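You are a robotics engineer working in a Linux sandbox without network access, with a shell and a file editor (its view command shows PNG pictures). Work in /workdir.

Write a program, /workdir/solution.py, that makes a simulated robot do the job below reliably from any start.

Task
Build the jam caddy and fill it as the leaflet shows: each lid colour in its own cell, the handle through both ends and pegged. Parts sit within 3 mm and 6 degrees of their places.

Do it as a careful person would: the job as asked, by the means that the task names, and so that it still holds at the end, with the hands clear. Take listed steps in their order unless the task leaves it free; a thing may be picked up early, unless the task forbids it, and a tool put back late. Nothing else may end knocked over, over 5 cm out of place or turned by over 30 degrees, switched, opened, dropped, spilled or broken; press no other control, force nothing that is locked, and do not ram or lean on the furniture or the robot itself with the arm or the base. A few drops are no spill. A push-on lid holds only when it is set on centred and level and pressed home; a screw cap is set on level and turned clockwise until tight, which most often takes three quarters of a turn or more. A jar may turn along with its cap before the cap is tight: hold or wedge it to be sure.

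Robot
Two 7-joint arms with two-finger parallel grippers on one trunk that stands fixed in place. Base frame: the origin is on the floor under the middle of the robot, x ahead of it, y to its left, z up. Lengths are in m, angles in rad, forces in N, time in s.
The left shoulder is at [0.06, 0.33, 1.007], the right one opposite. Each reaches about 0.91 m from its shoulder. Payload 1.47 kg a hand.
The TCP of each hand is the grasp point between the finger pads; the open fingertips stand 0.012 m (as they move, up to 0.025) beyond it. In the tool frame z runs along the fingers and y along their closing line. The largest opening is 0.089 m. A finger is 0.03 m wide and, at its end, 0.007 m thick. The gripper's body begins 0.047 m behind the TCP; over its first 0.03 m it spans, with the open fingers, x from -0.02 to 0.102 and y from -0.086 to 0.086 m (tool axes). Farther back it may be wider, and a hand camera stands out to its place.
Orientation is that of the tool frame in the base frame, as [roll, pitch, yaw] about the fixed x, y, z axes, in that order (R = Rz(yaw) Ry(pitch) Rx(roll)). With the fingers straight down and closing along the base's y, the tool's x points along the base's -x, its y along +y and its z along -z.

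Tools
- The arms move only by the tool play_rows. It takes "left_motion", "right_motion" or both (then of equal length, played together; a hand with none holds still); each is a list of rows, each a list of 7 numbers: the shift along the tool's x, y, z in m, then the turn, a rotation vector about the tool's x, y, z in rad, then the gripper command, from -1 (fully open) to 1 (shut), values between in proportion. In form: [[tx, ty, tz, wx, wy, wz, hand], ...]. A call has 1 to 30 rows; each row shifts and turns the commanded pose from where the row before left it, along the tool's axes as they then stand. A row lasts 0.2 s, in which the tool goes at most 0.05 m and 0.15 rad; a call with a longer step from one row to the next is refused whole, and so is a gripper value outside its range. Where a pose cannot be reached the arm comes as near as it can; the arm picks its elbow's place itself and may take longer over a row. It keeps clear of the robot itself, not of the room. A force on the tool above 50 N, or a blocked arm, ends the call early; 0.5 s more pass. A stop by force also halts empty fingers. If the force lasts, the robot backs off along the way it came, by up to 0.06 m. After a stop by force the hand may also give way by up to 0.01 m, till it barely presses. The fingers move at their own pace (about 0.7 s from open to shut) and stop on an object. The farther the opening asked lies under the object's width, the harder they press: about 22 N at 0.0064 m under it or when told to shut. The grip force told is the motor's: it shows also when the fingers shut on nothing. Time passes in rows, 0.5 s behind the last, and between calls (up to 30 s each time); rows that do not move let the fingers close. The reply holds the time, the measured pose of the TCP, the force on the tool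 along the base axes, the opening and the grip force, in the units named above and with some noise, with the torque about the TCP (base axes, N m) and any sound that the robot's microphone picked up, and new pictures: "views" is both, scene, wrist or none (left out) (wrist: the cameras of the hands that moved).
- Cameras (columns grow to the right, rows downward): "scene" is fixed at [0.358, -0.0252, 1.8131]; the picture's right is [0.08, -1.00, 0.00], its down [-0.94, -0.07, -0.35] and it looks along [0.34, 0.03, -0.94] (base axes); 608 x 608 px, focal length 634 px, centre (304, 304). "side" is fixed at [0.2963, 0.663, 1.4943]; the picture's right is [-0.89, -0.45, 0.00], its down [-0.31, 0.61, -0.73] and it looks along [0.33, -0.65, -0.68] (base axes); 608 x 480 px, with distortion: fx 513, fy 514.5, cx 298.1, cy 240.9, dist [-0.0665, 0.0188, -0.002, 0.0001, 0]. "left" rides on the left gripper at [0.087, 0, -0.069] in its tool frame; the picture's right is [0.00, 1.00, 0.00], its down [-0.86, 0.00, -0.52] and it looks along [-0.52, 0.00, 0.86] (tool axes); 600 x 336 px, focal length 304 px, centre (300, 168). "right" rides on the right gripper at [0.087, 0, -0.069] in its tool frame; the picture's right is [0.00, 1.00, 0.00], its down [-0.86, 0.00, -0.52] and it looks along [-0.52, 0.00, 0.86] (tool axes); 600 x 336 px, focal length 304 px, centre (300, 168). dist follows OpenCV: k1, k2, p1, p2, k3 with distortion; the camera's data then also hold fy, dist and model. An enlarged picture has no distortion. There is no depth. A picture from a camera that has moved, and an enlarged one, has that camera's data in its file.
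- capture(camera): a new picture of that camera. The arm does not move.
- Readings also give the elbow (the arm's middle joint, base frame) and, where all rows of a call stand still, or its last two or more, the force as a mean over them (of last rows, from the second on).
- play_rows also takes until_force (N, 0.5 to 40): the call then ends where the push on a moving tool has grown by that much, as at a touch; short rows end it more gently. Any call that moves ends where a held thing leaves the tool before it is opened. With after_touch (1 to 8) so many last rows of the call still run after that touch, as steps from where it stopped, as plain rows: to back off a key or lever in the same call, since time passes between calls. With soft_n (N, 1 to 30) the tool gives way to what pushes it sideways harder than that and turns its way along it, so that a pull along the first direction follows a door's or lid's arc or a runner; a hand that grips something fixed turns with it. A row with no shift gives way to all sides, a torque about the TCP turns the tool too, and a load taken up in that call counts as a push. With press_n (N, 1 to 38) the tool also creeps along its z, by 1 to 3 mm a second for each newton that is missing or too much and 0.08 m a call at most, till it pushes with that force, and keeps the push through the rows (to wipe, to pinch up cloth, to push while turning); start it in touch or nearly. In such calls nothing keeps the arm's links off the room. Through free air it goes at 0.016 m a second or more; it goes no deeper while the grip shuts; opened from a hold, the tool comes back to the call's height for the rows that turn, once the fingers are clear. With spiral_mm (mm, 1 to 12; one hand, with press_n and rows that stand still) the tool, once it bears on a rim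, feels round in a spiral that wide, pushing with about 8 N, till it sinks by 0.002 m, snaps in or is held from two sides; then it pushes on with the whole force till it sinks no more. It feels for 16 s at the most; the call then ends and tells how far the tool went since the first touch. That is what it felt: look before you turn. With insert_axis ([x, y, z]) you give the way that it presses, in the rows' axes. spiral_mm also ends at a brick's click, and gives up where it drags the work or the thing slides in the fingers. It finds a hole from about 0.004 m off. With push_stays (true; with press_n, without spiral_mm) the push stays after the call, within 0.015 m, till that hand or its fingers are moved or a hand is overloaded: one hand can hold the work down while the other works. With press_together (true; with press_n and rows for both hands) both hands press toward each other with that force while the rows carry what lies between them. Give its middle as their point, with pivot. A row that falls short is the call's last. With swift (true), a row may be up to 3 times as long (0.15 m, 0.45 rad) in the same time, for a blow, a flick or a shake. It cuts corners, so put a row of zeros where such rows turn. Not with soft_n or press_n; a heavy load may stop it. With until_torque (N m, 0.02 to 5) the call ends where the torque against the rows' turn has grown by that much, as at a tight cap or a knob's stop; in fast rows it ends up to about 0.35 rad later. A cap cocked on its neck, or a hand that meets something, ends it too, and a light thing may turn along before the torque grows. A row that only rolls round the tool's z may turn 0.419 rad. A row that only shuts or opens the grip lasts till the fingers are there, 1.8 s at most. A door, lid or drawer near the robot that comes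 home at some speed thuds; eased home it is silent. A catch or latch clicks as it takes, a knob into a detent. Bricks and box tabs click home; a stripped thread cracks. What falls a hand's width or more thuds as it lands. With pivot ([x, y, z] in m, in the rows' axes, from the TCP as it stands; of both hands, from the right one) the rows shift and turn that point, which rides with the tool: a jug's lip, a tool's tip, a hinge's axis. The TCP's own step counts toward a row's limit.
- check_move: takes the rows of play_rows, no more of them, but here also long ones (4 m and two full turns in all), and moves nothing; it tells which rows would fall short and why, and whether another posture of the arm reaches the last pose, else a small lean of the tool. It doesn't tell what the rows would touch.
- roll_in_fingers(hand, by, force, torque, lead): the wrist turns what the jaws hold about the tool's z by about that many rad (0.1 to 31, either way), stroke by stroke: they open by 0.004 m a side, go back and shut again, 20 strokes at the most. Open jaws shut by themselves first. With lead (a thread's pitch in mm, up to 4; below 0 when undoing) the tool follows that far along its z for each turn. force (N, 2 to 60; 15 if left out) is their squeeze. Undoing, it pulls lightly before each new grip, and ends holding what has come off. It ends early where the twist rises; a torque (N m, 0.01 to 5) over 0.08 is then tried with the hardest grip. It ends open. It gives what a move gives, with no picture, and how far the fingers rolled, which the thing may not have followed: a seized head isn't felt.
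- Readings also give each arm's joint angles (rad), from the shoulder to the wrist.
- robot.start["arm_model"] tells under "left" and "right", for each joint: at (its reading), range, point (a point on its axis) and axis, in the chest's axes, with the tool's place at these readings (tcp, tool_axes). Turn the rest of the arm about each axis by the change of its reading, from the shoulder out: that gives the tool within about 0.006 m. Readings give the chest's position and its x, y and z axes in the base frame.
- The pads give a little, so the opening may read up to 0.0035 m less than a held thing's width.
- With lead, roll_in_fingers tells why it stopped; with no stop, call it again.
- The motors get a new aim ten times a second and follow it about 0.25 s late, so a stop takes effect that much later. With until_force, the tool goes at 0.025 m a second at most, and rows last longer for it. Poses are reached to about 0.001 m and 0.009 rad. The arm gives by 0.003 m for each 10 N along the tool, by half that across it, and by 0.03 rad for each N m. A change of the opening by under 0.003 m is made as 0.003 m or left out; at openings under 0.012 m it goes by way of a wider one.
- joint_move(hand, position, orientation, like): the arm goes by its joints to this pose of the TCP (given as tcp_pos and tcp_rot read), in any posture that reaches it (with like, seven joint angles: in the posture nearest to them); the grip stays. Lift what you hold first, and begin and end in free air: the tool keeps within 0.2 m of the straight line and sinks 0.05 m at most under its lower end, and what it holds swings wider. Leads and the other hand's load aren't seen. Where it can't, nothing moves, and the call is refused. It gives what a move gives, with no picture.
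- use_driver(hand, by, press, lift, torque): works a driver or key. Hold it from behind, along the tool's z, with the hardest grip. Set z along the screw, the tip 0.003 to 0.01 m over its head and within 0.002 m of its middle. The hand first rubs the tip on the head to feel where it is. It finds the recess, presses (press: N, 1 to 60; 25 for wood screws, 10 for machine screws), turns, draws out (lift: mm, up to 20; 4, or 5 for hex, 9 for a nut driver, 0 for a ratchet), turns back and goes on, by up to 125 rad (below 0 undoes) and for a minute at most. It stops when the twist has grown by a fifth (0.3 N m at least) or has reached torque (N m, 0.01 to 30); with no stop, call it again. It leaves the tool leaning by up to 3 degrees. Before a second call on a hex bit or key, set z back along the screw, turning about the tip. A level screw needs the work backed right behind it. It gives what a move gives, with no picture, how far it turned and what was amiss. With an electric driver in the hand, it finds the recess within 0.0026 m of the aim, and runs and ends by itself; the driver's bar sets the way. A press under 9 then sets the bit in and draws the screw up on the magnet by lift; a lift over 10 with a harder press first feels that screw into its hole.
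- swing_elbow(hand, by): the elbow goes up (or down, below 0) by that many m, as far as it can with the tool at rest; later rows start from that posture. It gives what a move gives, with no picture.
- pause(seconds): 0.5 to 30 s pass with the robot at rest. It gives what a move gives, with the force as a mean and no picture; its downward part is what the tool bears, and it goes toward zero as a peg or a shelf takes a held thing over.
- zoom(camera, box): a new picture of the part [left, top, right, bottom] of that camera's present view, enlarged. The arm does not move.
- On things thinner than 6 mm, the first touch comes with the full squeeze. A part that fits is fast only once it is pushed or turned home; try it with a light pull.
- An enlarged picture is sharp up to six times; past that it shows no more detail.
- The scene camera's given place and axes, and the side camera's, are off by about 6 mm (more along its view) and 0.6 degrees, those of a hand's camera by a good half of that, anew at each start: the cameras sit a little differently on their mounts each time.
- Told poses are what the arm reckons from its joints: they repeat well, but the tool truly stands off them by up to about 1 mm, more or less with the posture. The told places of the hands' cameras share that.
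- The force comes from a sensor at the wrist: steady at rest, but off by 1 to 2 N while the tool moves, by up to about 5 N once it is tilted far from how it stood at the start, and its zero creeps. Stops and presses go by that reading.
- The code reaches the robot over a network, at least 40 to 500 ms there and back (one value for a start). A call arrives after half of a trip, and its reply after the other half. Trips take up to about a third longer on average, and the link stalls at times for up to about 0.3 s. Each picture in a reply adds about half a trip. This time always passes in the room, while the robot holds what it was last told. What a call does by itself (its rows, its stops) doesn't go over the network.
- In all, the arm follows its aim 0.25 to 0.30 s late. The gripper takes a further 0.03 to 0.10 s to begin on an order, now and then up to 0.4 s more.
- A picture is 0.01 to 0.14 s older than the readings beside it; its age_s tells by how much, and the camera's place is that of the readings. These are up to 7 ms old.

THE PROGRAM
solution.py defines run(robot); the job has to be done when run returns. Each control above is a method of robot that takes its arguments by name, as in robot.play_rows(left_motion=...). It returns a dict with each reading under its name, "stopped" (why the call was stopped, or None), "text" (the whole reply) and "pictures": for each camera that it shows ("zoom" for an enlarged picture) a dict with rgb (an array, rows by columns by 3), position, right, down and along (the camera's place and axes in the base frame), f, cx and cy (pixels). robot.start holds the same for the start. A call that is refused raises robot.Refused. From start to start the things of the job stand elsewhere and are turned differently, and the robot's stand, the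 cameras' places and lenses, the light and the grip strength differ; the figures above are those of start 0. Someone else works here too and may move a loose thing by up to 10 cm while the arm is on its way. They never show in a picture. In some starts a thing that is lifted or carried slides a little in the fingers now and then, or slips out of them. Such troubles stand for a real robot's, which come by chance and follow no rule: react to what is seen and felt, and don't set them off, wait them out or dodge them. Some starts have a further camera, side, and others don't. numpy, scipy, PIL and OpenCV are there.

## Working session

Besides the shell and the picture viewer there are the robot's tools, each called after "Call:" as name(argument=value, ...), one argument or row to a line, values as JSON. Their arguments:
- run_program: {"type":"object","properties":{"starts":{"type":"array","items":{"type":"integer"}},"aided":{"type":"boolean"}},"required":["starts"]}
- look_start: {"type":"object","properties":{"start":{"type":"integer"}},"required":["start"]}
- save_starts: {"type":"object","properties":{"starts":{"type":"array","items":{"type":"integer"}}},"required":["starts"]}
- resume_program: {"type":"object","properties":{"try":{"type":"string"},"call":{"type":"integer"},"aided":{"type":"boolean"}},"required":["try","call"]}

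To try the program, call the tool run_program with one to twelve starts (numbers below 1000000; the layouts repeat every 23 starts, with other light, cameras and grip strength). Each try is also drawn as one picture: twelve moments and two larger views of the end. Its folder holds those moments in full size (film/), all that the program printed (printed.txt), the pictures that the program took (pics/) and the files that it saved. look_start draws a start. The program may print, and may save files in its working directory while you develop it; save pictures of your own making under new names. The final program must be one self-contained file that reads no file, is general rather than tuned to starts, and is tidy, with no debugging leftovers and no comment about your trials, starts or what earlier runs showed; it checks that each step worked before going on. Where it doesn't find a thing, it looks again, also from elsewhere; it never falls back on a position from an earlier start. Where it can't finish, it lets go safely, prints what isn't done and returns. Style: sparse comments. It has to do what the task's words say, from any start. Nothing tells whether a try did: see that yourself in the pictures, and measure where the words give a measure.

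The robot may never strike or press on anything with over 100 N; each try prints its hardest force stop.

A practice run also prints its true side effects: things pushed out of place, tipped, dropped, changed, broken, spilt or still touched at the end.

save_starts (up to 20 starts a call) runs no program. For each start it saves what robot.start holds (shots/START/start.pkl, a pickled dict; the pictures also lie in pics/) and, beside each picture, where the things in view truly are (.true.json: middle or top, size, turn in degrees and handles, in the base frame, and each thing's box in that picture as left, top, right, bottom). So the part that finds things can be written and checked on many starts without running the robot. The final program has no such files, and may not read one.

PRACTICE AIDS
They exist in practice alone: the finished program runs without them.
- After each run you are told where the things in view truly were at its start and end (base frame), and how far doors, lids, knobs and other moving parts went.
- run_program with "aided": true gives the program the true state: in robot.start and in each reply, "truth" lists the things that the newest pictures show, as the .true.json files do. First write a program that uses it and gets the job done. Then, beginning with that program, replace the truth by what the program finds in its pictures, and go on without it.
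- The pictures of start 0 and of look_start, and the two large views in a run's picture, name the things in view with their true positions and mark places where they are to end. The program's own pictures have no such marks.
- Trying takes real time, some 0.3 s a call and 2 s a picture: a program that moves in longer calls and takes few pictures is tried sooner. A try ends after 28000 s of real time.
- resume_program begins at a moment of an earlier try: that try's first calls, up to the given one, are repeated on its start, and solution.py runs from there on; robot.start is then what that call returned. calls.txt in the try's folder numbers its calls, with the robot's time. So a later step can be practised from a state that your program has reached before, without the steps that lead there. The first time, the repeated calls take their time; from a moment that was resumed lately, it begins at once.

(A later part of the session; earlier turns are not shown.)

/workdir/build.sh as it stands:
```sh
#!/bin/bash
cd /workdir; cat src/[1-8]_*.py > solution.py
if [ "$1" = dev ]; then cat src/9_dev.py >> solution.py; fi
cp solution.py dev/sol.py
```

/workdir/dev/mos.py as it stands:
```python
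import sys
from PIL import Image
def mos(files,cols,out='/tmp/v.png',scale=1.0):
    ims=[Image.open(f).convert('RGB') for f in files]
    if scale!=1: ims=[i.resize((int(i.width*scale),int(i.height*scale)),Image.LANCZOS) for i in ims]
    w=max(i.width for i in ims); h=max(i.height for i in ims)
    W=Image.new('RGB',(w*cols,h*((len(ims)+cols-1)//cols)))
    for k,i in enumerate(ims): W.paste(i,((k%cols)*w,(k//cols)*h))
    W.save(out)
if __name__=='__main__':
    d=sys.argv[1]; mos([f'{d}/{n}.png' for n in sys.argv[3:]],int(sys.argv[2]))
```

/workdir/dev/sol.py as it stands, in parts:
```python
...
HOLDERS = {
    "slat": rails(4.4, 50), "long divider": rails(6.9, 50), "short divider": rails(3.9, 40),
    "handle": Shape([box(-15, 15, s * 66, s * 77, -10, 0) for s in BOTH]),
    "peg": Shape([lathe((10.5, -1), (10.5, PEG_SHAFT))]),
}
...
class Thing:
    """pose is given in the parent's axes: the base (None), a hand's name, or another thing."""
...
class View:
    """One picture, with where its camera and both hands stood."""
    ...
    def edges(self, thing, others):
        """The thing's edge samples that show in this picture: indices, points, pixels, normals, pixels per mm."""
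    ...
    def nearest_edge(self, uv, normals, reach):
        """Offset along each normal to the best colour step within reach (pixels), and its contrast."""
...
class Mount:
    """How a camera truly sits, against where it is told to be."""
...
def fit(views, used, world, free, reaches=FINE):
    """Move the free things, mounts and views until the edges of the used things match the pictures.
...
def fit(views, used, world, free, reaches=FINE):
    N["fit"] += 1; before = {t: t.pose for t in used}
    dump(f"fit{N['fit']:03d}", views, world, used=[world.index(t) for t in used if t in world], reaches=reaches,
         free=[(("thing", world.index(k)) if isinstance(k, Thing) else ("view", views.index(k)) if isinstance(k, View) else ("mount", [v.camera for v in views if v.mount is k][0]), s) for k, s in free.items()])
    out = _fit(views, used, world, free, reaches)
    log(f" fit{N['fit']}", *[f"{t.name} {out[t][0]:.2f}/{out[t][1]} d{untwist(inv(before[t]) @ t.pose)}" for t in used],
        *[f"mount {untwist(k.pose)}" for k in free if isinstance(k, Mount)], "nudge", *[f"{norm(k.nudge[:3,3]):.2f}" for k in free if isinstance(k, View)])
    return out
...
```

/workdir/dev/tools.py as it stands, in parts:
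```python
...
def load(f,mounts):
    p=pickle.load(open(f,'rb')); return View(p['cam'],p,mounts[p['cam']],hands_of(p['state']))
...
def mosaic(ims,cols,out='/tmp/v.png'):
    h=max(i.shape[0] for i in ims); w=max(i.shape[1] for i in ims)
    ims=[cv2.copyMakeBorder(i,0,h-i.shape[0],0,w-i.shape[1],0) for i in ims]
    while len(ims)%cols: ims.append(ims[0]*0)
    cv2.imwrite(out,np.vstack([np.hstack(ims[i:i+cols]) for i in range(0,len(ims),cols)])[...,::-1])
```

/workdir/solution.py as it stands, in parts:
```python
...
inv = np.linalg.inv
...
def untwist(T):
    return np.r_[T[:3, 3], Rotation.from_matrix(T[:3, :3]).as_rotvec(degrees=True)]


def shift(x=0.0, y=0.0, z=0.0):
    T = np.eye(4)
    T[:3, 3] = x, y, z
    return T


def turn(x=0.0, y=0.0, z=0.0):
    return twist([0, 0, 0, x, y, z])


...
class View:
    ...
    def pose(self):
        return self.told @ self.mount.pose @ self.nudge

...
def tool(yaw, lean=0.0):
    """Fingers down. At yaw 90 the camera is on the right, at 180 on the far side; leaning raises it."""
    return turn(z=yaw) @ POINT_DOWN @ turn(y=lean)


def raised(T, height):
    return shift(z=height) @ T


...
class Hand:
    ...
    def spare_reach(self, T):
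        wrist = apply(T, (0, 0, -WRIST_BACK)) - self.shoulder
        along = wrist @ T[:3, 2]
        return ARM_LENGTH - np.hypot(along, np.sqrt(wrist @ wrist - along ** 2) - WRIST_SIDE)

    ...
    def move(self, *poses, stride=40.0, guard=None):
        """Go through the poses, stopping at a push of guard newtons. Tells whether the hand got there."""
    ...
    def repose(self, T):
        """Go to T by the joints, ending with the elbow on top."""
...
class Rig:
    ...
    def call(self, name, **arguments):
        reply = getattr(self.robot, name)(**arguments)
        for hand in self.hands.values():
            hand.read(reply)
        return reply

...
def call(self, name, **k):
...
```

```bash
cd /workdir; cut -c1-230 runs/010_start0/log.txt
```

```text
survey  [call 0, 0s]
  #1 joint r (400.4,-150.4,849.8 h-89.87 t179.9) w88.7 F[-0.1  0.   0.1] sp327 j7 -1.1 ey-320   
  #2 joint l (399.8,150.0,850.1 h89.87 t179.8) w88.7 F[-0.1 -0.1 -0.2] sp329 j7 -1.1 ey323   
draw_frame_near  [call 6, 20s]
  #7 play_ l (399.9,149.9,850.1 h89.87 t179.9) w45.2 F[ 0.1 -0.5  0.1] sp328 j7 -1.1 ey323   
  #8 play_ l (754.6,85.1,927.4 h-179.89 t160.3) w45.2 F[-0.1 -0.2 -0.3] sp48 j7 0.3 ey218   
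 fit1 frame 0.33/685 d[ 0.43 -1.89 -0.92 -0.   -0.    0.79] nudge
 sight5 frame r30 False (754.5,-4.0,731.0 h-0.00 t0.0) moved 0.0
 fit2 frame 0.88/592 d[ 0.92 -3.54 -1.14 -0.   -0.   -0.14] nudge
 sight5 frame r130 True (781.4,-67.6,729.9 h-1.14 t0.0) moved 71.0
  #10 play_ l (764.8,30.2,926.2 h178.92 t160.3) w45.2 F[-0.3 -0.9 -0.6] sp19 j7 0.4 ey200   
 fit3 frame 0.92/682 d[ 0.33 -0.02  0.22 -0.    0.    0.01] nudge
 sight6 frame r30 True (781.7,-67.6,730.1 h-1.13 t0.0) moved 0.4
  #12 play_ l (784.0,22.6,857.7 h178.77 t159.9) w45.2 F[ 0.2  0.  -0.3] sp10 j7 0.4 ey196 8  
  #13 play_ l (784.2,22.7,858.1 h178.88 t159.8) w7.9 F[ 0.4  0.6 -0.4] sp10 j7 0.4 ey196   
  #14 play_ l (632.7,21.8,857.7 h-179.90 t159.7) w7.9 F[ 1.2 -0.6 -0.1] sp142 j7 0.6 ey193   
  #15 play_ l (632.7,21.8,857.6 h-179.90 t159.7) w29.5 F[ 0.3 -0.4 -0.1] sp142 j7 0.6 ey193   
  #16 play_ l (633.3,22.3,927.9 h-179.90 t159.7) w29.5 F[ 0.2 -0.2 -0.3] sp129 j7 0.6 ey210   
  #17 play_ l (633.2,22.5,928.2 h-179.90 t159.7) w88.7 F[ 0.3 -0.2 -0.2] sp129 j7 0.6 ey210   
 fit4 frame 0.91/688 d[-1.38 -1.49 -0.51 -0.   -0.    0.78] nudge
 sight7 frame r30 True (632.6,-71.1,729.6 h-0.22 t0.0) moved 3.9
calibrate left [call 18, 90s]
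  #19 play_ l (633.3,-35.9,937.0 h89.94 t149.9) w88.7 F[-0.1 -0.6 -0.3] sp86 j7 -1.3 ey264   
  #21 play_ l (596.1,-71.2,913.2 h-179.99 t150.1) w88.7 F[ 0.2 -0.2 -0.3] sp136 j7 0.8 ey158   
  #23 play_ l (614.5,-47.7,921.1 h-105.02 t170.1) w88.7 F[ 0.2 -0.3 -0.5] sp18 j7 1.8 ey136   
  #25 play_ l (566.8,-5.1,943.8 h135.00 t130.0) w88.7 F[ 0.2 -0.1 -0.3] sp274 j7 0.2 ey327   
 fit5 frame 0.93/3685 d[ 1.87  3.37  1.24  0.   -0.    0.23] mount [-3.03 -0.2  -1.94  0.15 -0.1  -0.34] nudge
 fit6 frame 0.94/3667 d[-0.07  0.06  0.03 -0.   -0.    0.21] mount [-3.21 -0.24 -1.91  0.13 -0.07 -0.53] nudge 0.18 0.13 0.08 0.10
  #27 play_ l (549.3,40.9,963.8 h-72.71 t165.7) w88.7 F[-0.4 -0.5 -0.5] sp179 j7 2.2 ey257   
  #28 play_ l (547.3,43.9,965.1 h-61.93 t161.6) w88.7 F[ 0.  -0.6 -0.3] sp201 j7 2.4 ey270   
calibrate right [call 28, 146s]
  #29 play_ r (634.2,-103.6,938.1 h-89.98 t150.3) w88.7 F[ 0.   0.  -0.2] sp124 j7 -1.7 ey-281   
  #31 play_ r (597.4,-66.9,913.7 h179.59 t150.0) w88.7 F[0.1 0.  0.2] sp218 j7 0.6 ey-217   
  #33 play_ r (636.8,-77.1,922.5 h104.92 t169.9) w88.7 F[0.2 0.  0.3] sp65 j7 1.5 ey-156   
  #35 play_ r (568.2,-133.7,945.8 h-135.21 t130.0) w88.7 F[0.1 0.2 0.2] sp324 j7 -1.9 ey-312   
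 fit7 frame 0.94/3670 d[-0.36 -0.52  1.21 -0.    0.   -0.58] mount [-3.64  0.31  2.12  0.02 -0.08  0.11] nudge
 fit8 frame 0.95/3668 d[ 0.07  0.07  0.05 -0.    0.    0.2 ] mount [-3.56  0.08  2.01 -0.02 -0.1  -0.07] nudge 0.15 0.13 0.11 0.10
put left slat frame [call 36, 177s]
  #37 play_ r (548.8,-175.4,965.7 h72.72 t165.5) w88.7 F[0.2 0.  0.3] sp224 j7 2.0 ey-316   
  #38 play_ r (547.9,-179.5,966.8 h62.09 t161.7) w88.7 F[ 0.  -0.1  0.3] sp244 j7 2.1 ey-311   
take left slat [call 38, 197s]
  #39 play_ l (547.8,43.9,965.6 h-61.93 t161.6) w88.7 F[ 0.4 -0.3 -0.3] sp200 j7 2.4 ey270   
choose left slat [call 39, 198s]
   -> (607.8,310.0,775.0 h88.50 t155.0) held [  -9.11   -0.     44.32 -113.44  113.44  -25.15] end (59.1,-0.0,8.0 h0.00 t0.0)
  #40 play_ l (598.3,270.1,921.4 h119.02 t161.3) w88.7 F[ 0.3 -0.5 -0.3] sp199 j7 -1.4 ey308   
  #41 play_ l (607.8,310.0,849.6 h88.46 t154.8) w88.7 F[ 0.5 -0.2 -0.1] sp162 j7 -2.1 ey314   
 fit9 slat 0.92/106 d[-0.21  0.48 -0.12 -0.    0.   -0.16] nudge
 sight16 slat r30 True (599.3,301.0,730.9 h-0.66 t0.0) moved 9.6
  #43 play_ l (607.5,310.1,849.6 h88.52 t154.9) w22.9 F[ 0.3 -0.4 -0.5] sp163 j7 -2.1 ey314   
  #44 play_ l (599.3,311.7,810.5 h89.22 t154.9) w22.9 F[ 0.  -0.7 -0.3] sp177 j7 -2.2 ey309   
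  #45 play_ l (598.7,311.6,775.0 h89.34 t154.9) w22.9 F[ 0.1 -0.5 -0.5] sp178 j7 -2.2 ey309 6  
  #46 play_ l (598.8,311.5,775.0 h89.67 t154.9) w7.2 F[ 1.4 -0.6 -0.4] sp179 j7 -2.2 ey309   
  #47 play_ l (599.1,311.3,794.2 h89.74 t154.9) w7.2 F[ 0.  -0.5 -0.9] sp179 j7 -2.2 ey310   
  #48 play_ l (599.3,310.4,844.5 h89.81 t154.9) w6.8 F[-0.1 -0.2 -0.7] sp174 j7 -2.1 ey313   
seat left slat frame [call 48, 237s]
  #49 play_ l (692.8,-58.2,926.3 h89.78 t155.1) w6.8 F[-0.1 -0.5 -0.7] sp16 j7 -1.3 ey203   
 fit10 frame 0.94/1558 d[ 0.27  0.67 -0.44 -0.   -0.    0.35] slat 0.80/265 d[ 0.04  0.39  3.19  0.1  -0.06 -0.31] nudge 0.40 0.53
  #52 play_ l (692.7,-57.8,848.6 h90.21 t155.0) w6.8 F[ 0.2 -0.5 -0.5] sp30 j7 -1.4 ey197   
  #53 play_ l (693.3,-57.0,827.4 h90.75 t155.0) w6.8 F[ 0.3 -0.4 -0.4] sp30 j7 -1.4 ey196 5  
 fit11 frame 0.95/1311 d[-0.12 -0.31 -0.2   0.    0.   -0.07] slat 0.93/261 d[ 0.35  0.43 -2.13  0.88 -0.07 -0.09] nudge 0.32 0.30
  #56 play_ l (692.3,-56.9,825.1 h90.65 t154.0) w6.8 F[ 0.2 -0.6 -0.7] sp32 j7 -1.4 ey198 5  
 fit12 frame 0.96/1298 d[ 0.17 -0.03 -0.08  0.    0.    0.02] slat 0.94/242 d[ 0.33  0.03  0.06 -0.15 -0.42  0.07] nudge 0.24 0.40
  #59 play_ l (693.5,-56.7,827.9 h90.13 t154.1) w6.8 F[-0.2 -0.7 -0.4] sp30 j7 -1.4 ey198 5  
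 fit13 frame 0.95/1313 d[ 0.15  0.06 -0.13  0.    0.   -0.  ] slat 0.90/265 d[ 0.06 -0.36 -0.42 -0.06  0.11 -0.02] nudge 0.19 0.63
  #62 play_ l (692.9,-57.5,782.7 h90.41 t154.3) w6.8 F[-0.3  0.2  2.4] sp30 j7 -1.5 ey191 6  
release left slat frame [call 62, 289s]
  #63 play_ l (693.1,-57.6,780.5 h90.41 t154.3) w15.1 F[-0.3 -0.3 -0.6] sp30 j7 -1.5 ey191   
  #64 play_ l (692.8,-56.8,830.6 h90.41 t154.4) w15.1 F[ 0.2 -0.3 -0.4] sp30 j7 -1.4 ey196   
  #65 play_ l (692.7,-57.4,913.9 h90.46 t154.3) w15.1 F[ 0.1 -0.5 -0.3] sp20 j7 -1.3 ey204   
  #66 play_ l (692.7,-57.2,913.6 h90.41 t154.3) w88.7 F[ 0.3 -0.7 -0.6] sp20 j7 -1.3 ey204   
 fit14 frame 0.95/1565 d[-0.97  0.27 -0.21  0.   -0.    0.21] slat 0.85/269 d[ 0.1   0.07 -0.7   0.12  0.62  0.31] nudge 0.25 0.71
   =>  slat (58.9,-0.4,7.5 h0.24 t0.8)
put left slat frame [call 68, 309s]
take left slat [call 68, 309s]
  #69 play_ l (692.7,-57.2,913.6 h90.41 t154.3) w88.7 F[ 0.2 -0.6 -0.4] sp20 j7 -1.3 ey204   
choose left slat [call 69, 311s]
   -> (662.2,306.5,774.6 h88.50 t160.0) held [  -6.94   -0.     43.87 -116.4   116.4   -20.53] end (-59.2,0.0,8.0 h-0.00 t0.0)
  #70 play_ l (662.3,307.2,849.5 h88.64 t159.9) w88.7 F[ 0.2 -0.1  0. ] sp112 j7 -2.0 ey308   
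 fit15 slat 0.96/106 d[ 0.31  0.64 -0.18 -0.    0.   -0.16] nudge
 sight27 slat r30 True (654.3,300.6,730.8 h-0.66 t0.0) moved 9.3
  #72 play_ l (662.0,306.7,849.6 h88.64 t160.0) w22.9 F[ 0.4 -0.7 -0.6] sp113 j7 -2.0 ey308   
  #73 play_ l (654.4,309.4,809.7 h89.12 t160.0) w22.9 F[ 0.2 -0.3 -0.2] sp124 j7 -2.1 ey303   
  #74 play_ l (654.3,308.9,773.9 h89.52 t160.0) w22.9 F[ 0.1 -0.5 -0.3] sp126 j7 -2.1 ey303 6  
  #75 play_ l (654.2,309.0,774.0 h89.52 t160.0) w7.2 F[ 0.3 -0.5 -0.2] sp126 j7 -2.1 ey303   
  #76 play_ l (654.2,308.7,794.3 h89.52 t160.0) w6.8 F[ 0.3 -0.5 -1.2] sp126 j7 -2.1 ey304   
  #77 play_ l (653.6,308.7,844.2 h89.52 t160.0) w6.8 F[ 0.5 -0.7 -0.6] sp122 j7 -2.0 ey307   
seat left slat frame [call 77, 343s]
  #78 play_ l (573.4,-59.2,926.6 h90.13 t160.0) w6.8 F[ 0.2 -0.3 -0.4] sp109 j7 -1.3 ey214   
 fit16 frame 0.91/1145 d[-0.24 -0.15 -0.03  0.    0.   -0.1 ] slat 0.95/273 d[ 0.15  1.71  1.33  0.44 -0.65 -0.08] nudge 0.10 0.64
  #81 play_ l (574.5,-59.8,848.7 h90.56 t159.7) w6.8 F[-0.1 -0.2 -0.9] sp122 j7 -1.4 ey198   
  #82 play_ l (574.8,-61.1,828.3 h90.58 t159.6) w6.8 F[ 0.3 -0.6 -0.8] sp123 j7 -1.4 ey194 5  
 fit17 frame 0.94/852 d[ 0.23 -0.24  0.13  0.   -0.    0.01] slat 0.96/239 d[-0.2   0.34 -0.95  0.28 -0.03  0.01] nudge 0.13 0.46
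  #85 play_ l (575.4,-61.2,799.7 h90.17 t158.9) w6.8 F[ 0.3 -0.1  0.5] sp125 j7 -1.4 ey191 6 stopped in row 3 (left hand): the force on the tool changed by as much as was asked; the commanded pose now lies on the row's line, as fa
  #86 play_ l (574.9,-61.2,827.3 h90.08 t159.4) w6.8 F[ 0.2 -0.1 -0.6] sp122 j7 -1.4 ey196   
 fit18 frame 0.92/804 d[ 0.05 -0.32  0.1   0.    0.    0.1 ] slat 0.51/233 d[-0.27 -1.72  3.77 -0.33 -0.35  0.11] nudge 0.17 0.50
  #89 play_ l (575.9,-59.9,821.5 h90.11 t159.7) w6.8 F[ 0.  -0.4 -0.7] sp120 j7 -1.4 ey195 5  
 fit19 frame 0.91/800 d[-0.28  0.02  0.02  0.    0.    0.01] slat 0.52/230 d[ 0.1   0.22  1.05 -0.94  0.24  0.1 ] nudge 0.07 0.40
  #92 play_ l (575.1,-60.3,823.7 h90.15 t160.4) w6.8 F[ 0.2 -0.4 -0.5] sp121 j7 -1.4 ey193 5  
 fit20 frame 0.92/823 d[-0.01  0.04  0.08  0.    0.   -0.02] slat 0.97/238 d[ 0.04 -2.05 -2.96 -9.93  0.19  0.31] nudge 0.04 0.40
  #95 play_ l (574.6,-67.4,828.2 h90.20 t170.8) w6.8 F[ 0.1 -0.7 -0.7] sp93 j7 -1.2 ey172 5  
  #96 play_ l (575.3,-65.0,798.9 h90.26 t170.1) w6.8 F[0.  0.1 0.8] sp97 j7 -1.2 ey169 6 stopped in row 3 (left hand): the force on the tool changed by as much as was asked; the commanded pose now lies on the row's line, as far al
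  #97 play_ l (574.8,-66.2,827.2 h90.24 t170.6) w6.8 F[-0.1 -0.5 -0.5] sp93 j7 -1.2 ey174   
 fit21 frame 0.91/627 d[-0.48  0.18 -0.02  0.    0.    0.09] slat 0.49/223 d[ 0.11 -1.25  2.61 -1.29 -0.22 -0.17] nudge 0.04 0.68
  #100 play_ l (574.2,-66.1,822.8 h90.26 t171.5) w6.8 F[ 0.2 -0.3 -0.8] sp92 j7 -1.2 ey171 5  
 fit22 frame 0.91/588 d[ 0.18 -0.05 -0.09  0.    0.   -0.03] slat 0.96/233 d[ -0.02  -2.1   -2.13 -10.78   0.21   0.12] nudge 0.14 0.67
  #103 play_ l (574.6,-71.3,827.8 h90.13 t177.0) w6.8 F[ 0.2 -0.3 -0.3] sp58 j7 -1.0 ey148 5  
 fit23 frame 0.91/653 d[ 0.14 -0.3   0.02  0.    0.    0.01] slat 0.96/220 d[ 0.18 -0.76  0.41  0.61  0.17  0.11] nudge 0.09 0.37
  #106 play_ l (574.6,-70.2,823.6 h90.13 t177.8) w6.8 F[ 0.3  0.  -0.8] sp62 j7 -1.0 ey149 5  
  #107 play_ l (574.7,-71.6,802.0 h90.28 t178.5) w7.2 F[ 0.1 -0.8 -0.3] sp65 j7 -1.0 ey147 6 stopped in row 3 (left hand): the force on the tool changed by as much as was asked; the commanded pose now lies on the row's line, as fa
  #108 play_ l (574.3,-71.2,826.1 h90.29 t178.1) w6.8 F[-0.3 -0.6 -0.1] sp62 j7 -1.0 ey151   
 fit24 frame 0.91/637 d[ 0.15  0.06  0.    0.    0.   -0.01] slat 0.49/217 d[ 0.   -1.86  3.89 -1.37 -0.71 -0.13] nudge 0.02 0.37
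  #111 play_ l (574.1,-69.8,820.5 h90.30 t176.2) w6.8 F[ 0.2 -0.8 -0.2] sp56 j7 -1.0 ey147 5  
 fit25 frame 0.89/598 d[0.03 0.14 0.01 0.   0.   0.  ] slat 0.52/218 d[-0.01 -0.49  0.14 -0.46 -0.37 -0.14] nudge 0.03 0.44
  #114 play_ l (575.1,-68.7,822.6 h90.35 t175.6) w6.8 F[ 0.1 -0.4 -0.2] sp53 j7 -1.0 ey147 5  
 fit26 frame 0.88/589 d[-0.13 -0.3  -0.03  0.    0.   -0.03] slat 0.51/221 d[ 0.2  -0.45  0.03 -0.09 -0.21 -0.06] nudge 0.12 0.31
  #117 play_ l (575.2,-69.7,797.1 h90.22 t176.0) w6.8 F[ 0.1 -0.4  0.3] sp56 j7 -1.0 ey145 6 stopped in row 3 (left hand): the force on the tool changed by as much as was asked; the commanded pose now lies on the row's line, as fa
  #118 play_ l (574.9,-69.3,822.3 h90.63 t175.7) w6.8 F[ 0.2 -0.5 -0.6] sp53 j7 -1.0 ey148   
TROUBLE the slat does not go in
```

View /workdir/runs/010_start0/film.png

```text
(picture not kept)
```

```bash
cd /workdir/dev; cat >> tools.py <<'E'
def restore(f):
    d=pickle.load(open(f,'rb')); mounts={}; views=[]
    for s in d['views']:
        m=mounts.setdefault(s['camera'],Mount()); m.pose=s['mount']; T=s['told']
        p=dict(rgb=cv2.imdecode(s['rgb'],1),position=T[:3,3]/1000,right=T[:3,0],down=T[:3,1],along=T[:3,2],f=s['f'],cx=s['centre'][0]+.5,cy=s['centre'][1]+.5)
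        v=View(s['camera'],p,m,s['hands'],s['cream']); v.nudge=s['nudge']; views.append(v)
    W=[Thing(k,p,c,HOLDERS[h[0]] if h else None,par) for k,p,c,par,h in d['world']]
    for t in W:
        if isinstance(t.parent,int): t.parent=W[t.parent]
    used=[W[i] for i in d.get('used',[])]
    free={(W[k] if a=='thing' else views[k] if a=='view' else mounts[k]):s for (a,k),s in d.get('free',[])}
    return views,used,W,free,d.get('reaches')
E
cat > show.py <<'E'
from tools import *
import glob
run=sys.argv[1]; ims=[]; z=float(sys.argv[2])
for n in sys.argv[3:]:
    f=f'/workdir/runs/{run}/'+(f'fit{int(n):03d}.pkl' if n.isdigit() else f'sight{int(n[1:]):03d}.pkl')
    V,U,W,free,re=restore(f)
    if re: print(n,[(t.name,round(a,2),b) for t,(a,b) in fit(V,U,W,free,re).items()])
    for v in V:
        im=cv2.resize(v.rgb,None,fx=z,fy=z,interpolation=cv2.INTER_CUBIC)
        for t in U:
            k,X,uv,nn,sc,w=v.edges(t,W)
            if len(k)==0: continue
            off,c=v.nearest_edge(uv,nn,np.maximum(.7*sc,1.5))
            for a,o,cc,s in zip((uv+.5)*z-.5,off,c,sc):
                cv2.circle(im,(int(a[0]*16),int(a[1]*16)),10,(0,255,0) if abs(o/s)<max(.4,.6/s) and cc>.05 else (255,0,255),-1,cv2.LINE_AA,4)
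        cv2.putText(im,n+v.camera[0],(3,15),0,.55,(255,255,0),2); ims.append(im)
mosaic(ims,2 if z>1.2 else 3 if z>.8 else 4)
E
python show.py 010_start0 1.5 13 17 23; cut -c1-200 ../runs/008_start0/printed.txt | head -70; grep -m1 -o "stopped in row.*" ../runs/010_start0/log.txt
```

```text
 fit1 frame 0.95/1313 d[ 0.15  0.06 -0.13  0.    0.   -0.  ] slat 0.90/265 d[ 0.06 -0.36 -0.42 -0.06  0.11 -0.02] nudge 0.19 0.63
13 [('frame', np.float64(0.95), 1313), ('slat', np.float64(0.9), 265)]
 fit2 frame 0.94/852 d[ 0.23 -0.24  0.13  0.   -0.    0.01] slat 0.96/239 d[-0.2   0.34 -0.95  0.28 -0.03  0.01] nudge 0.13 0.46
17 [('frame', np.float64(0.94), 852), ('slat', np.float64(0.96), 239)]
 fit3 frame 0.91/653 d[ 0.14 -0.3   0.02  0.    0.    0.01] slat 0.96/220 d[ 0.18 -0.76  0.41  0.61  0.17  0.11] nudge 0.09 0.37
23 [('frame', np.float64(0.91), 653), ('slat', np.float64(0.96), 220)]
go left [0.62 0.05 0.92] err [ 1.   0.7 -0.4] rot [ 0.03 -0.09 -0.05] F [-0.3, -0.4, -0.3] w 0.0887 j [0.653, 0.539, -0.316, 1.491, 0.365, 1.096, -1.351] stop None
stopped in row 3 (left hand): the force on the tool changed by as much as was asked; the commanded pose now lies on the row's line, as far along as the tool got 
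```

View /tmp/v.png

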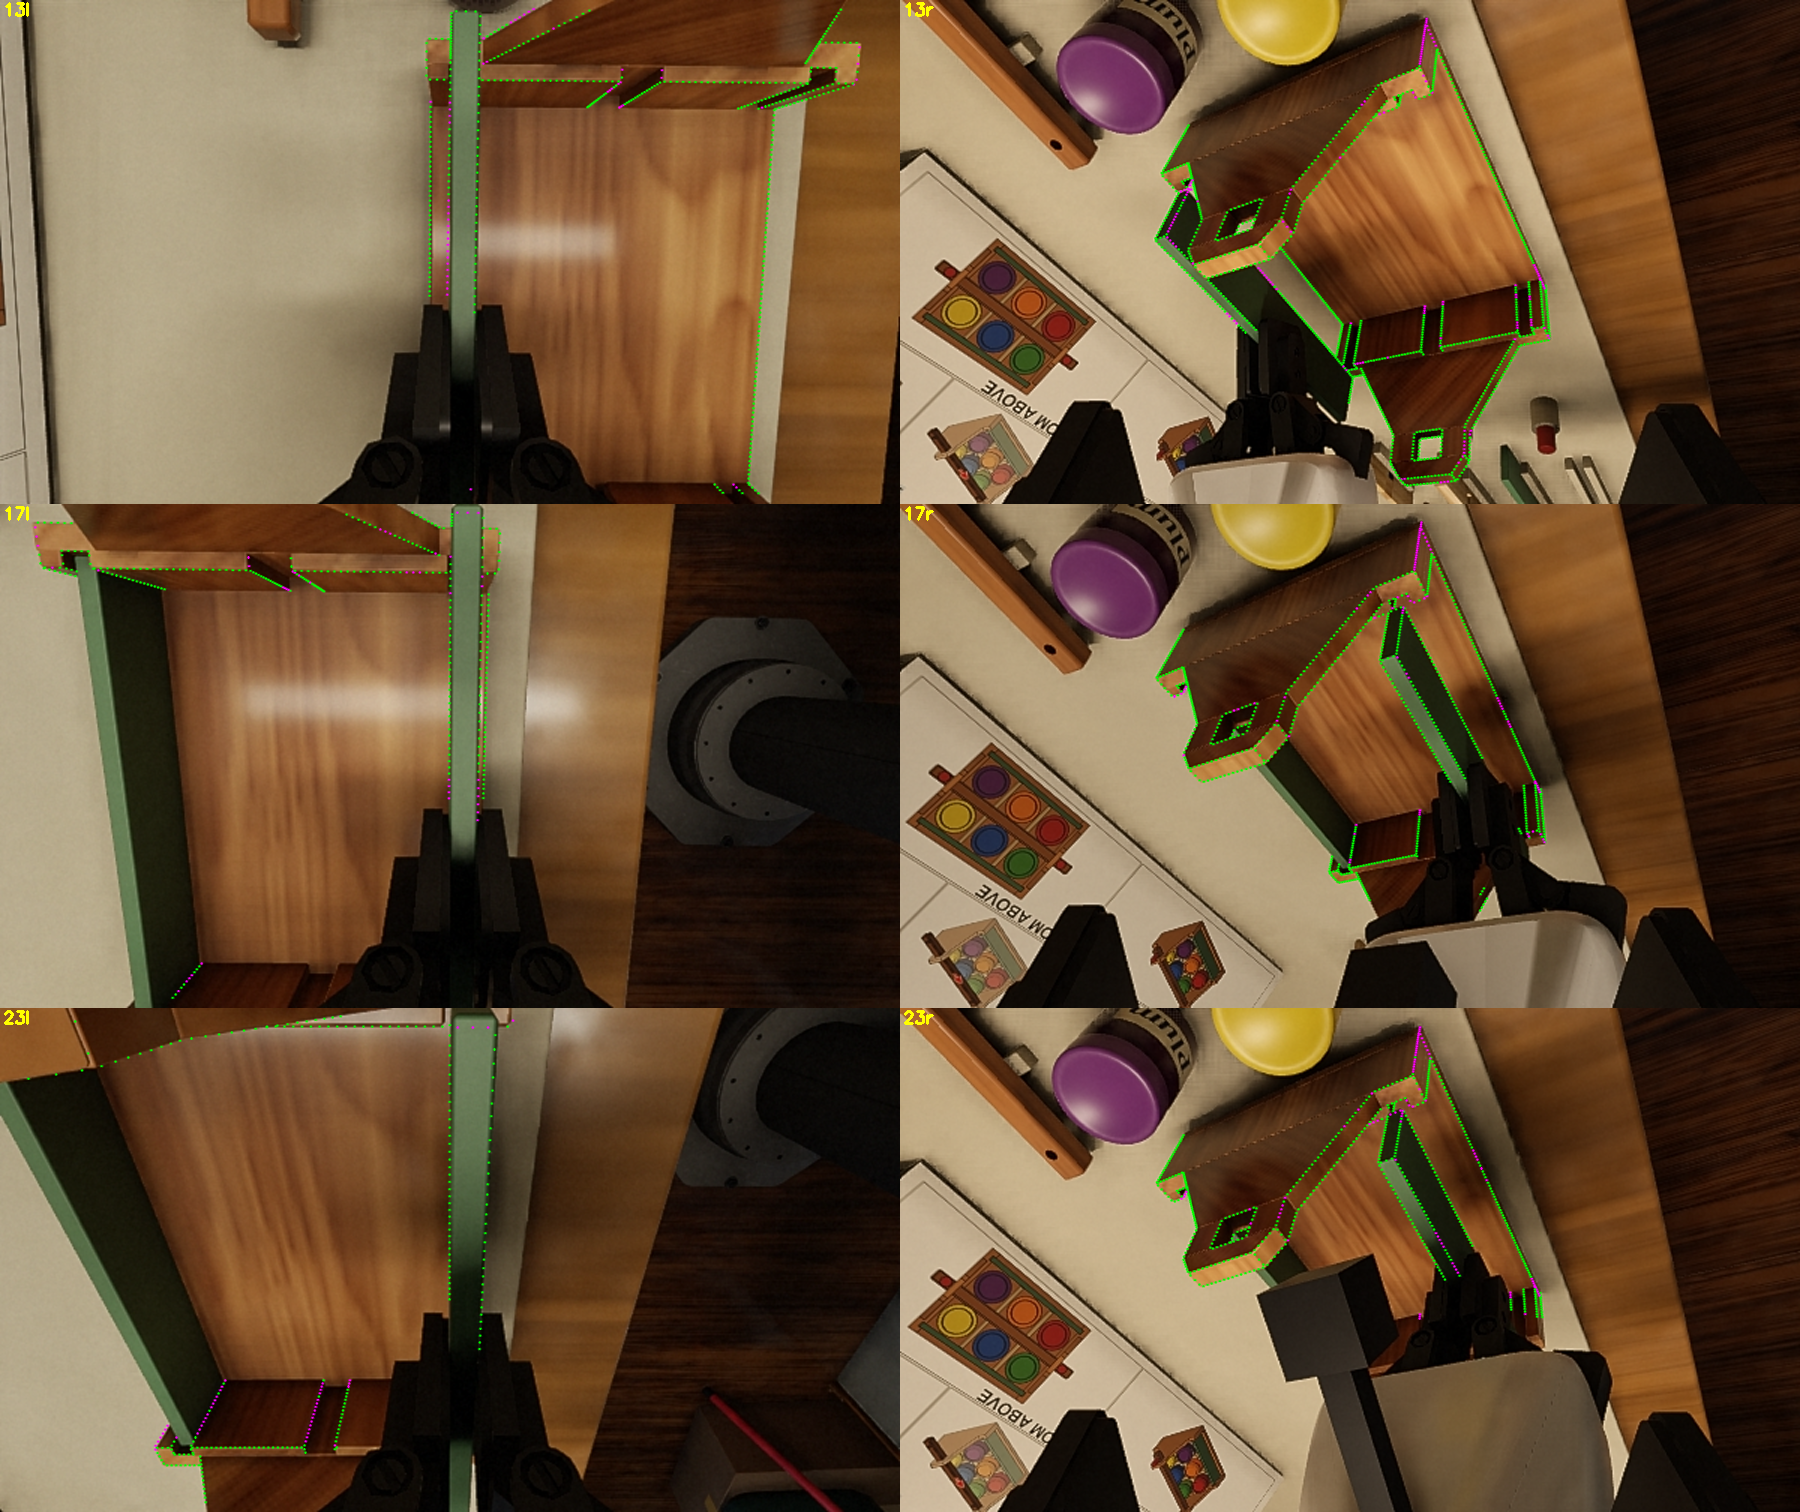

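```bash
cd /workdir; ls runs/008_start0 runs/007_start0; for f in runs/008_start0/*.txt; do echo $f; head -c 3500 $f | cut -c1-160; done; cd dev; python mos.py ../runs/007_start0 3 h0 h1 h2 h3 h4
```

```text
runs/007_start0:
calls.txt
film
film.png
gf0.pkl
gf0.png
gf1.pkl
gf1.png
gs.pkl
gs.png
h0.pkl
h0.png
h1.pkl
h1.png
h2.pkl
h2.png
h3.pkl
h3.png
h4.pkl
h4.png
h5.pkl
h5.png
pics
printed.txt
solution.py

runs/008_start0:
calls.txt
film
film.png
log.pkl
pics
printed.txt
solution.py
runs/008_start0/calls.txt
1 3.1 s play_rows
2 4.2 s pause
3 5.1 s play_rows
4 6.0 s play_rows
5 6.9 s play_rows
6 7.8 s play_rows
7 8.7 s play_rows
8 9.6 s play_rows
9 10.5 s play_rows
10 11.4 s play_rows
11 12.3 s play_rows
12 13.2 s play_rows
13 14.1 s play_rows
14 15.0 s play_rows
15 15.9 s play_rows
16 16.8 s play_rows
17 17.6 s play_rows
18 18.5 s play_rows
19 19.4 s play_rows
20 20.3 s play_rows
21 21.2 s play_rows
22 22.1 s play_rows
23 23.0 s play_rows
24 23.9 s play_rows
25 24.8 s play_rows
26 25.7 s play_rows
27 26.6 s play_rows
28 27.6 s play_rows
29 28.5 s play_rows
30 29.4 s play_rows
31 30.3 s play_rows
32 31.2 s play_rows
33 32.1 s play_rows
34 33.0 s play_rows
35 33.8 s play_rows
36 34.8 s play_rows
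37 35.6 s play_rows
38 36.5 s play_rows
39 37.5 s play_rows
40 38.4 s play_rows
41 39.4 s play_rows
42 40.2 s play_rows
43 41.1 s play_rows
44 42.0 s play_rows
45 43.0 s play_rows
46 43.9 s play_rows
47 44.8 s play_rows
48 45.6 s play_rows
49 46.5 s play_rows
50 47.4 s play_rows
51 48.3 s play_rows
52 49.2 s play_rows
53 50.1 s play_rows
54 51.0 s play_rows
55 51.9 s play_rows
56 52.8 s play_rows
57 53.7 s play_rows
58 54.6 s play_rows
59 55.5 s play_rows
60 56.4 s play_rows
61 57.3 s play_rows
62 58.2 s play_rows
63 59.1 s play_rows
64 60.0 s play_rows
65 60.9 s play_rows
66 61.8 s play_rows
67 62.7 s play_rows
68 63.6 s play_rows
69 64.5 s play_rows
70 65.4 s play_rows
71 66.3 s play_rows
72 67.2 s play_rows
73 68.0 s play_rows
74 69.0 s play_rows
75 69.9 s play_rows
76 70.8 s play_rows
77 71.7 s play_rows
78 72.6 s play_rows
79 73.5 s play_rows
80 74.3 s play_rows
81 75.2 s play_rows
82 76.1 s play_rows
83 77.0 s play_rows
84 77.9 s play_rows
85 78.8 s play_rows
86 79.7 s play_rows
87 80.6 s play_rows
88 81.6 s play_rows
89 82.5 s play_rows
90 83.3 s play_rows
91 84.2 s play_rows
92 85.1 s play_rows
93 86.0 s play_rows
94 86.9 s play_rows
95 87.8 s play_rows
96 88.7 s play_rows
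97 89.6 s play_rows
98 90.5 s play_rows
99 91.4 s play_rows
100 92.3 s play_rows
101 93.2 s play_rows
102 94.1 s play_rows
103 95.0 s play_rows
104 95.9 s play_rows
105 96.8 s play_rows
106 97.7 s play_rows
107 98.6 s play_rows
108 99.5 s play_rows
109 100.3 s play_rows
110 101.2 s play_rows
111 102.1 s play_rows
112 103.0 s play_rows
113 103.9 s play_rows
114 104.8 s play_rows
115 105.7 s play_rows
116 106.6 s play_rows
117 107.5 s play_rows
118 108.4 s play_rows
119 109.4 s play_rows
120 110.3 s play_rows
121 111.2 s play_rows
122 112.1 s play_rows
runs/008_start0/printed.txt
go left [0.62 0.05 0.92] err [ 1.   0.7 -0.4] rot [ 0.03 -0.09 -0.05] F [-0.3, -0.4, -0.3] w 0.0887 j [0.653, 0.539, -0.316, 1.491, 0.365, 1.096, -1.351] stop N
```

View /tmp/v.png

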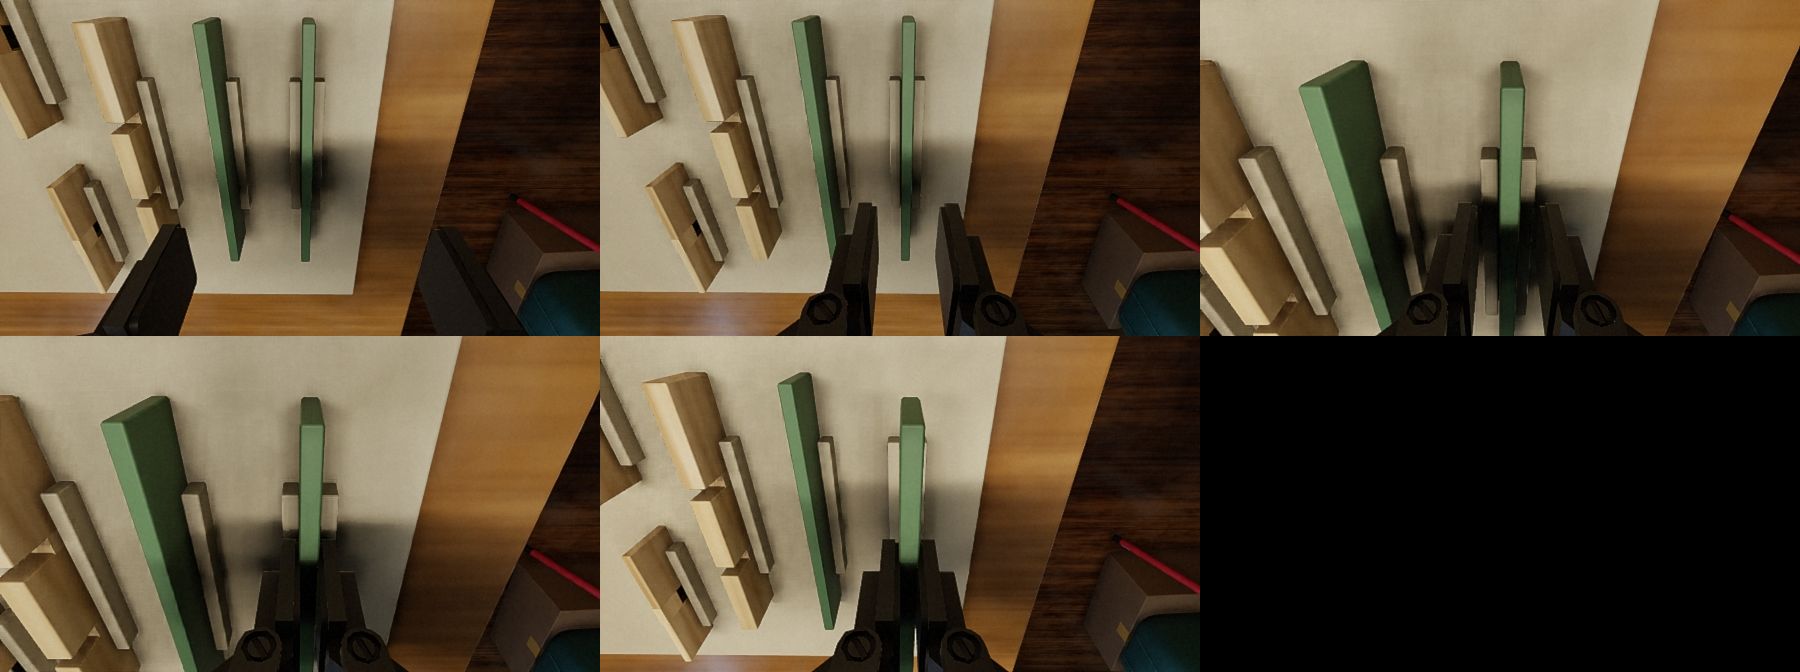

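```bash
cd /workdir; cat > dev/ctl.py <<'E'

def run(robot):
    rig = Rig(robot); h = rig.hands["left"]; rng = np.random.default_rng(0)
    f = open("ctl.txt", "w")
    def go(T, tag, stride=40, guard=None):
        h.move(T, stride=stride, guard=guard); h.aim = T
        e = h.pose @ inv(T); r = untwist(e)[3:]; d = h.pose[:3, 3] - T[:3, 3]
        print(f"{tag:8s} d {np.round(d,2)} r {np.round(r,2)} sp {h.spare_reach(T):.0f}", file=f)
    P = shift(450, 150, 900) @ tool(90)
    h.repose(P); h.aim = P
    print("after repose", untwist(inv(P) @ h.pose).round(2), file=f)
    for base in (shift(690, -55, 950) @ tool(90, 25), shift(570, 0, 950) @ tool(90, 20), shift(590, 30, 950) @ tool(180, 20)):
        go(base, "travel")
        for k in range(3):
            B = shift(*rng.normal(0, .7, 2)) @ base @ turn(*rng.normal(0, .4, 3))
            go(raised(B, -3), "row3")
            go(raised(B, -6), "g3", guard=5)
            go(raised(B, -12), "g6", guard=5)
            go(raised(B, -32), "g20", guard=5)
            go(raised(B, -34), "row2")
            go(raised(B, -40), "row3x2", stride=3)
            go(raised(B, 0), "up40")
    print(rig.call("pause", seconds=0.5)["text"], file=f)
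E
./build.sh; cat dev/ctl.py >> solution.py
```

```text
(no output)
```

Call:
run_program(
  starts=[0],
)

```text
start 0: the program ran to its end; ended at 82 s after 68 calls; force stops 0; side effects: none; picture: runs/011_start0/film.png
truly, at the start (base frame, m): caddy frame middle [0.746, 0.0, 0.795], turned -91.0 degrees; side slat middle [0.6, 0.302, 0.748], turned -91.0 degrees; side slat middle [0.655, 0.301, 0.748], turned -91.0 degrees; long divider middle [0.713, 0.3, 0.748], turned -91.0 degrees; short divider middle [0.772, 0.37, 0.748], turned -91.0 degrees; short divider middle [0.771, 0.225, 0.748], turned -91.0 degrees; strawberry jam jar middle [0.683, -0.294, 0.76], turned -116.0 degrees; apricot jam jar middle [0.597, -0.378, 0.76], turned -99.0 degrees; plum jam jar middle [0.684, -0.209, 0.76], turned -82.0 degrees; gooseberry jam jar middle [0.598, -0.293, 0.76], turned -115.0 degrees; blueberry jam jar middle [0.682, -0.379, 0.76], turned -98.0 degrees; lemon jam jar middle [0.599, -0.208, 0.76], turned -81.0 degrees; handle bar middle [0.763, -0.29, 0.749], turned -91.0 degrees; peg middle [0.603, 0.162, 0.752], turned -91.0 degrees; peg middle [0.673, 0.161, 0.752], turned -91.0 degrees
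truly, at the end (base frame, m): caddy frame middle [0.746, 0.0, 0.795], turned -91.0 degrees; side slat middle [0.6, 0.302, 0.748], turned -91.0 degrees; side slat middle [0.655, 0.301, 0.748], turned -91.0 degrees; long divider middle [0.713, 0.3, 0.748], turned -91.0 degrees; short divider middle [0.772, 0.37, 0.748], turned -91.0 degrees; short divider middle [0.771, 0.225, 0.748], turned -91.0 degrees; strawberry jam jar middle [0.683, -0.294, 0.76], turned -116.0 degrees; apricot jam jar middle [0.597, -0.378, 0.76], turned -99.0 degrees; plum jam jar middle [0.684, -0.209, 0.76], turned -82.0 degrees; gooseberry jam jar middle [0.598, -0.293, 0.76], turned -115.0 degrees; blueberry jam jar middle [0.682, -0.379, 0.76], turned -98.0 degrees; lemon jam jar middle [0.599, -0.208, 0.76], turned -81.0 degrees; handle bar middle [0.763, -0.29, 0.749], turned -91.0 degrees; peg middle [0.603, 0.162, 0.752], turned -91.0 degrees; peg middle [0.673, 0.161, 0.752], turned -91.0 degrees; cream work board middle [0.806, -0.001, 0.738], turned -91.0 degrees
```

```bash
cd /workdir; cat runs/011_start0/ctl.txt
```

```text
after repose [ 0.2   0.5   0.2  -0.26 -0.11 -0.33]
travel   d [-0.3 -0.1  1.2] r [-0.04  0.29 -0.15] sp 15
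row3     d [-0.19  0.29  0.2 ] r [ 0.   -0.15  0.11] sp 17
g3       d [-0.19 -0.01 -0.1 ] r [ 0.   -0.15  0.11] sp 18
g6       d [-0.39  0.09 -0.5 ] r [ 0.   -0.15  0.11] sp 19
g20      d [-0.09  0.09 -0.1 ] r [ 0.   -0.15  0.11] sp 23
row2     d [-0.29  0.29 -0.4 ] r [ 0.   -0.15  0.11] sp 24
row3x2   d [0.11 0.29 0.2 ] r [ 0.   -0.15  0.11] sp 25
up40     d [-0.69 -0.01 -1.3 ] r [ 0.   -0.15 -0.01] sp 16
row3     d [ 0.35  0.19 -0.3 ] r [-0.32 -0.16 -0.21] sp 17
g3       d [ 0.35  0.09 -0.6 ] r [-0.32 -0.16 -0.21] sp 18
g6       d [ 0.35  0.09 -0.2 ] r [-0.32 -0.16 -0.21] sp 19
g20      d [ 0.15 -0.21 -0.7 ] r [-0.32 -0.16 -0.21] sp 23
row2     d [ 0.25 -0.11 -0.6 ] r [-0.32 -0.16 -0.21] sp 24
row3x2   d [ 0.55 -0.01 -0.4 ] r [-0.32 -0.16 -0.21] sp 25
up40     d [ 0.05  0.19 -2.  ] r [ 0.14  0.22 -0.15] sp 16
row3     d [ 0.04  0.57 -0.5 ] r [ 0.1   0.07 -0.19] sp 13
g3       d [ 0.04 -0.03 -0.2 ] r [ 0.1  -0.03 -0.14] sp 13
g6       d [-0.06  0.07 -0.3 ] r [ 0.1   0.07 -0.19] sp 15
g20      d [ 0.24  0.57 -1.  ] r [ 0.1   0.07 -0.19] sp 19
row2     d [ 0.04 -0.13  0.2 ] r [ 0.1  -0.03 -0.14] sp 19
row3x2   d [ 0.34 -0.03 -0.6 ] r [ 0.1   0.07 -0.19] sp 20
up40     d [-0.26  0.77 -2.  ] r [ 0.1   0.07 -0.19] sp 12
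travel   d [ 0.7 -0.2  0. ] r [-0.17 -0.03 -0.  ] sp 132
row3     d [ 0.51 -0.12 -0.5 ] r [-0.06  0.05 -0.16] sp 133
g3       d [ 0.71  0.08 -0.6 ] r [-0.06  0.05 -0.16] sp 134
g6       d [ 0.91 -0.02  0.4 ] r [-0.18 -0.06 -0.  ] sp 136
g20      d [0.61 0.28 0.2 ] r [-0.    0.05 -0.16] sp 141
row2     d [ 0.61  0.08 -0.3 ] r [-0.    0.05 -0.16] sp 142
row3x2   d [ 0.81 -0.02 -0.1 ] r [-0.    0.05 -0.04] sp 143
up40     d [ 0.51  0.58 -0.7 ] r [-0.   -0.06 -0.  ] sp 132
row3     d [ 1.39 -0.26 -0.2 ] r [-0.14 -0.15 -0.09] sp 132
g3       d [ 1.19 -0.26 -0.3 ] r [-0.09 -0.1  -0.1 ] sp 133
g6       d [ 0.39 -0.56  0.  ] r [-0.14 -0.21 -0.12] sp 135
g20      d [ 0.39  0.64 -0.4 ] r [-0.03 -0.16 -0.14] sp 141
row2     d [ 0.69  0.44 -0.2 ] r [-0.03 -0.16 -0.14] sp 141
row3x2   d [ 0.89 -0.46 -0.4 ] r [-0.03 -0.16 -0.03] sp 143
up40     d [ 0.09 -0.06 -0.7 ] r [-0.14 -0.21 -0.12] sp 132
row3     d [0.53 0.32 0.6 ] r [0.05 0.15 0.14] sp 131
g3       d [0.33 0.42 0.1 ] r [0.05 0.15 0.14] sp 132
g6       d [ 0.23  0.62 -0.4 ] r [0.05 0.25 0.11] sp 133
g20      d [ 0.43  0.72 -0.2 ] r [0.05 0.15 0.14] sp 139
row2     d [0.53 0.72 0.9 ] r [0.05 0.15 0.14] sp 139
row3x2   d [0.03 0.22 0.  ] r [0.05 0.25 0.11] sp 141
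up40     d [-0.27  0.72  0.7 ] r [-0.01  0.15  0.26] sp 130
travel   d [-0.1 -0.2  0.1] r [-0.09 -0.17  0.26] sp 160
row3     d [-0.29  0.55 -0.3 ] r [-0.06 -0.01  0.24] sp 162
g3       d [-0.29  0.55 -0.1 ] r [-0.06 -0.01  0.24] sp 163
g6       d [0.41 0.45 0.9 ] r [-0.06 -0.01  0.24] sp 165
g20      d [ 0.01  0.45 -0.2 ] r [-0.06 -0.01  0.24] sp 171
row2     d [-0.19  0.25  0.6 ] r [-0.06 -0.01  0.24] sp 171
row3x2   d [-0.09 -0.05  0.1 ] r [-0.06 -0.01  0.24] sp 173
up40     d [-0.69  0.55 -0.1 ] r [-0.06 -0.01  0.24] sp 162
row3     d [-0.35  0.66 -0.3 ] r [-0.13  0.15  0.19] sp 162
g3       d [ 0.05  0.76 -0.2 ] r [-0.24  0.15  0.26] sp 163
g6       d [0.15 0.26 1.  ] r [-0.24  0.15  0.26] sp 165
g20      d [0.35 0.26 0.  ] r [-0.24  0.15  0.26] sp 170
row2     d [0.35 0.06 0.1 ] r [-0.24  0.15  0.26] sp 170
row3x2   d [ 0.65 -0.04  0.4 ] r [-0.24  0.15  0.26] sp 172
up40     d [-0.15  0.76  1.  ] r [0.04 0.03 0.25] sp 161
row3     d [0.08 0.04 0.6 ] r [0.24 0.03 0.03] sp 162
g3       d [ 0.08 -0.16  0.3 ] r [0.24 0.03 0.09] sp 163
g6       d [0.28 0.34 0.1 ] r [0.24 0.03 0.09] sp 165
g20      d [0.28 0.64 0.  ] r [0.24 0.03 0.09] sp 170
row2     d [0.18 0.64 0.7 ] r [0.24 0.03 0.09] sp 171
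row3x2   d [-0.02  0.54  0.5 ] r [0.24 0.03 0.09] sp 172
up40     d [ 0.28 -0.06  1.3 ] r [0.24 0.03 0.09] sp 161
clock: 81.7
left_tcp_pos: [0.5893, 0.0311, 0.9507]
left_tcp_rot: [-3.127, -0.354, -0.002]
left_ft_force: [0.3, -0.4, 0.0]
left_mean force: [0.1, -0.33, -0.09]
left_wrist_torque: [0.07, 0.04, 0.02]
left_width: 0.0887
left_grip_force: 0.1
left_joint angles: [0.984, 0.307, -0.459, 1.84, -0.094, 0.733, 0.625]
left_elbow: [0.153, 0.2321, 1.2719]
right_tcp_pos: [0.4047, -0.2245, 1.0918]
right_tcp_rot: [3.141, 0.0, 3.14]
right_ft_force: [0.0, -0.3, 0.0]
right_mean force: [-0.06, -0.15, 0.11]
right_wrist_torque: [0.07, 0.01, 0.01]
right_width: 0.0887
right_grip_force: 0.2
right_joint angles: [1.155, -0.525, -0.639, 2.058, -0.304, 1.522, -2.538]
right_elbow: [0.0439, -0.4441, 1.2821]
chest position: [0.0001, 0.0, 1.007]
chest axes: [[1.0, 0.0, 0.0], [0.0, 1.0, 0.0], [0.0, 0.0, 1.0]]
```

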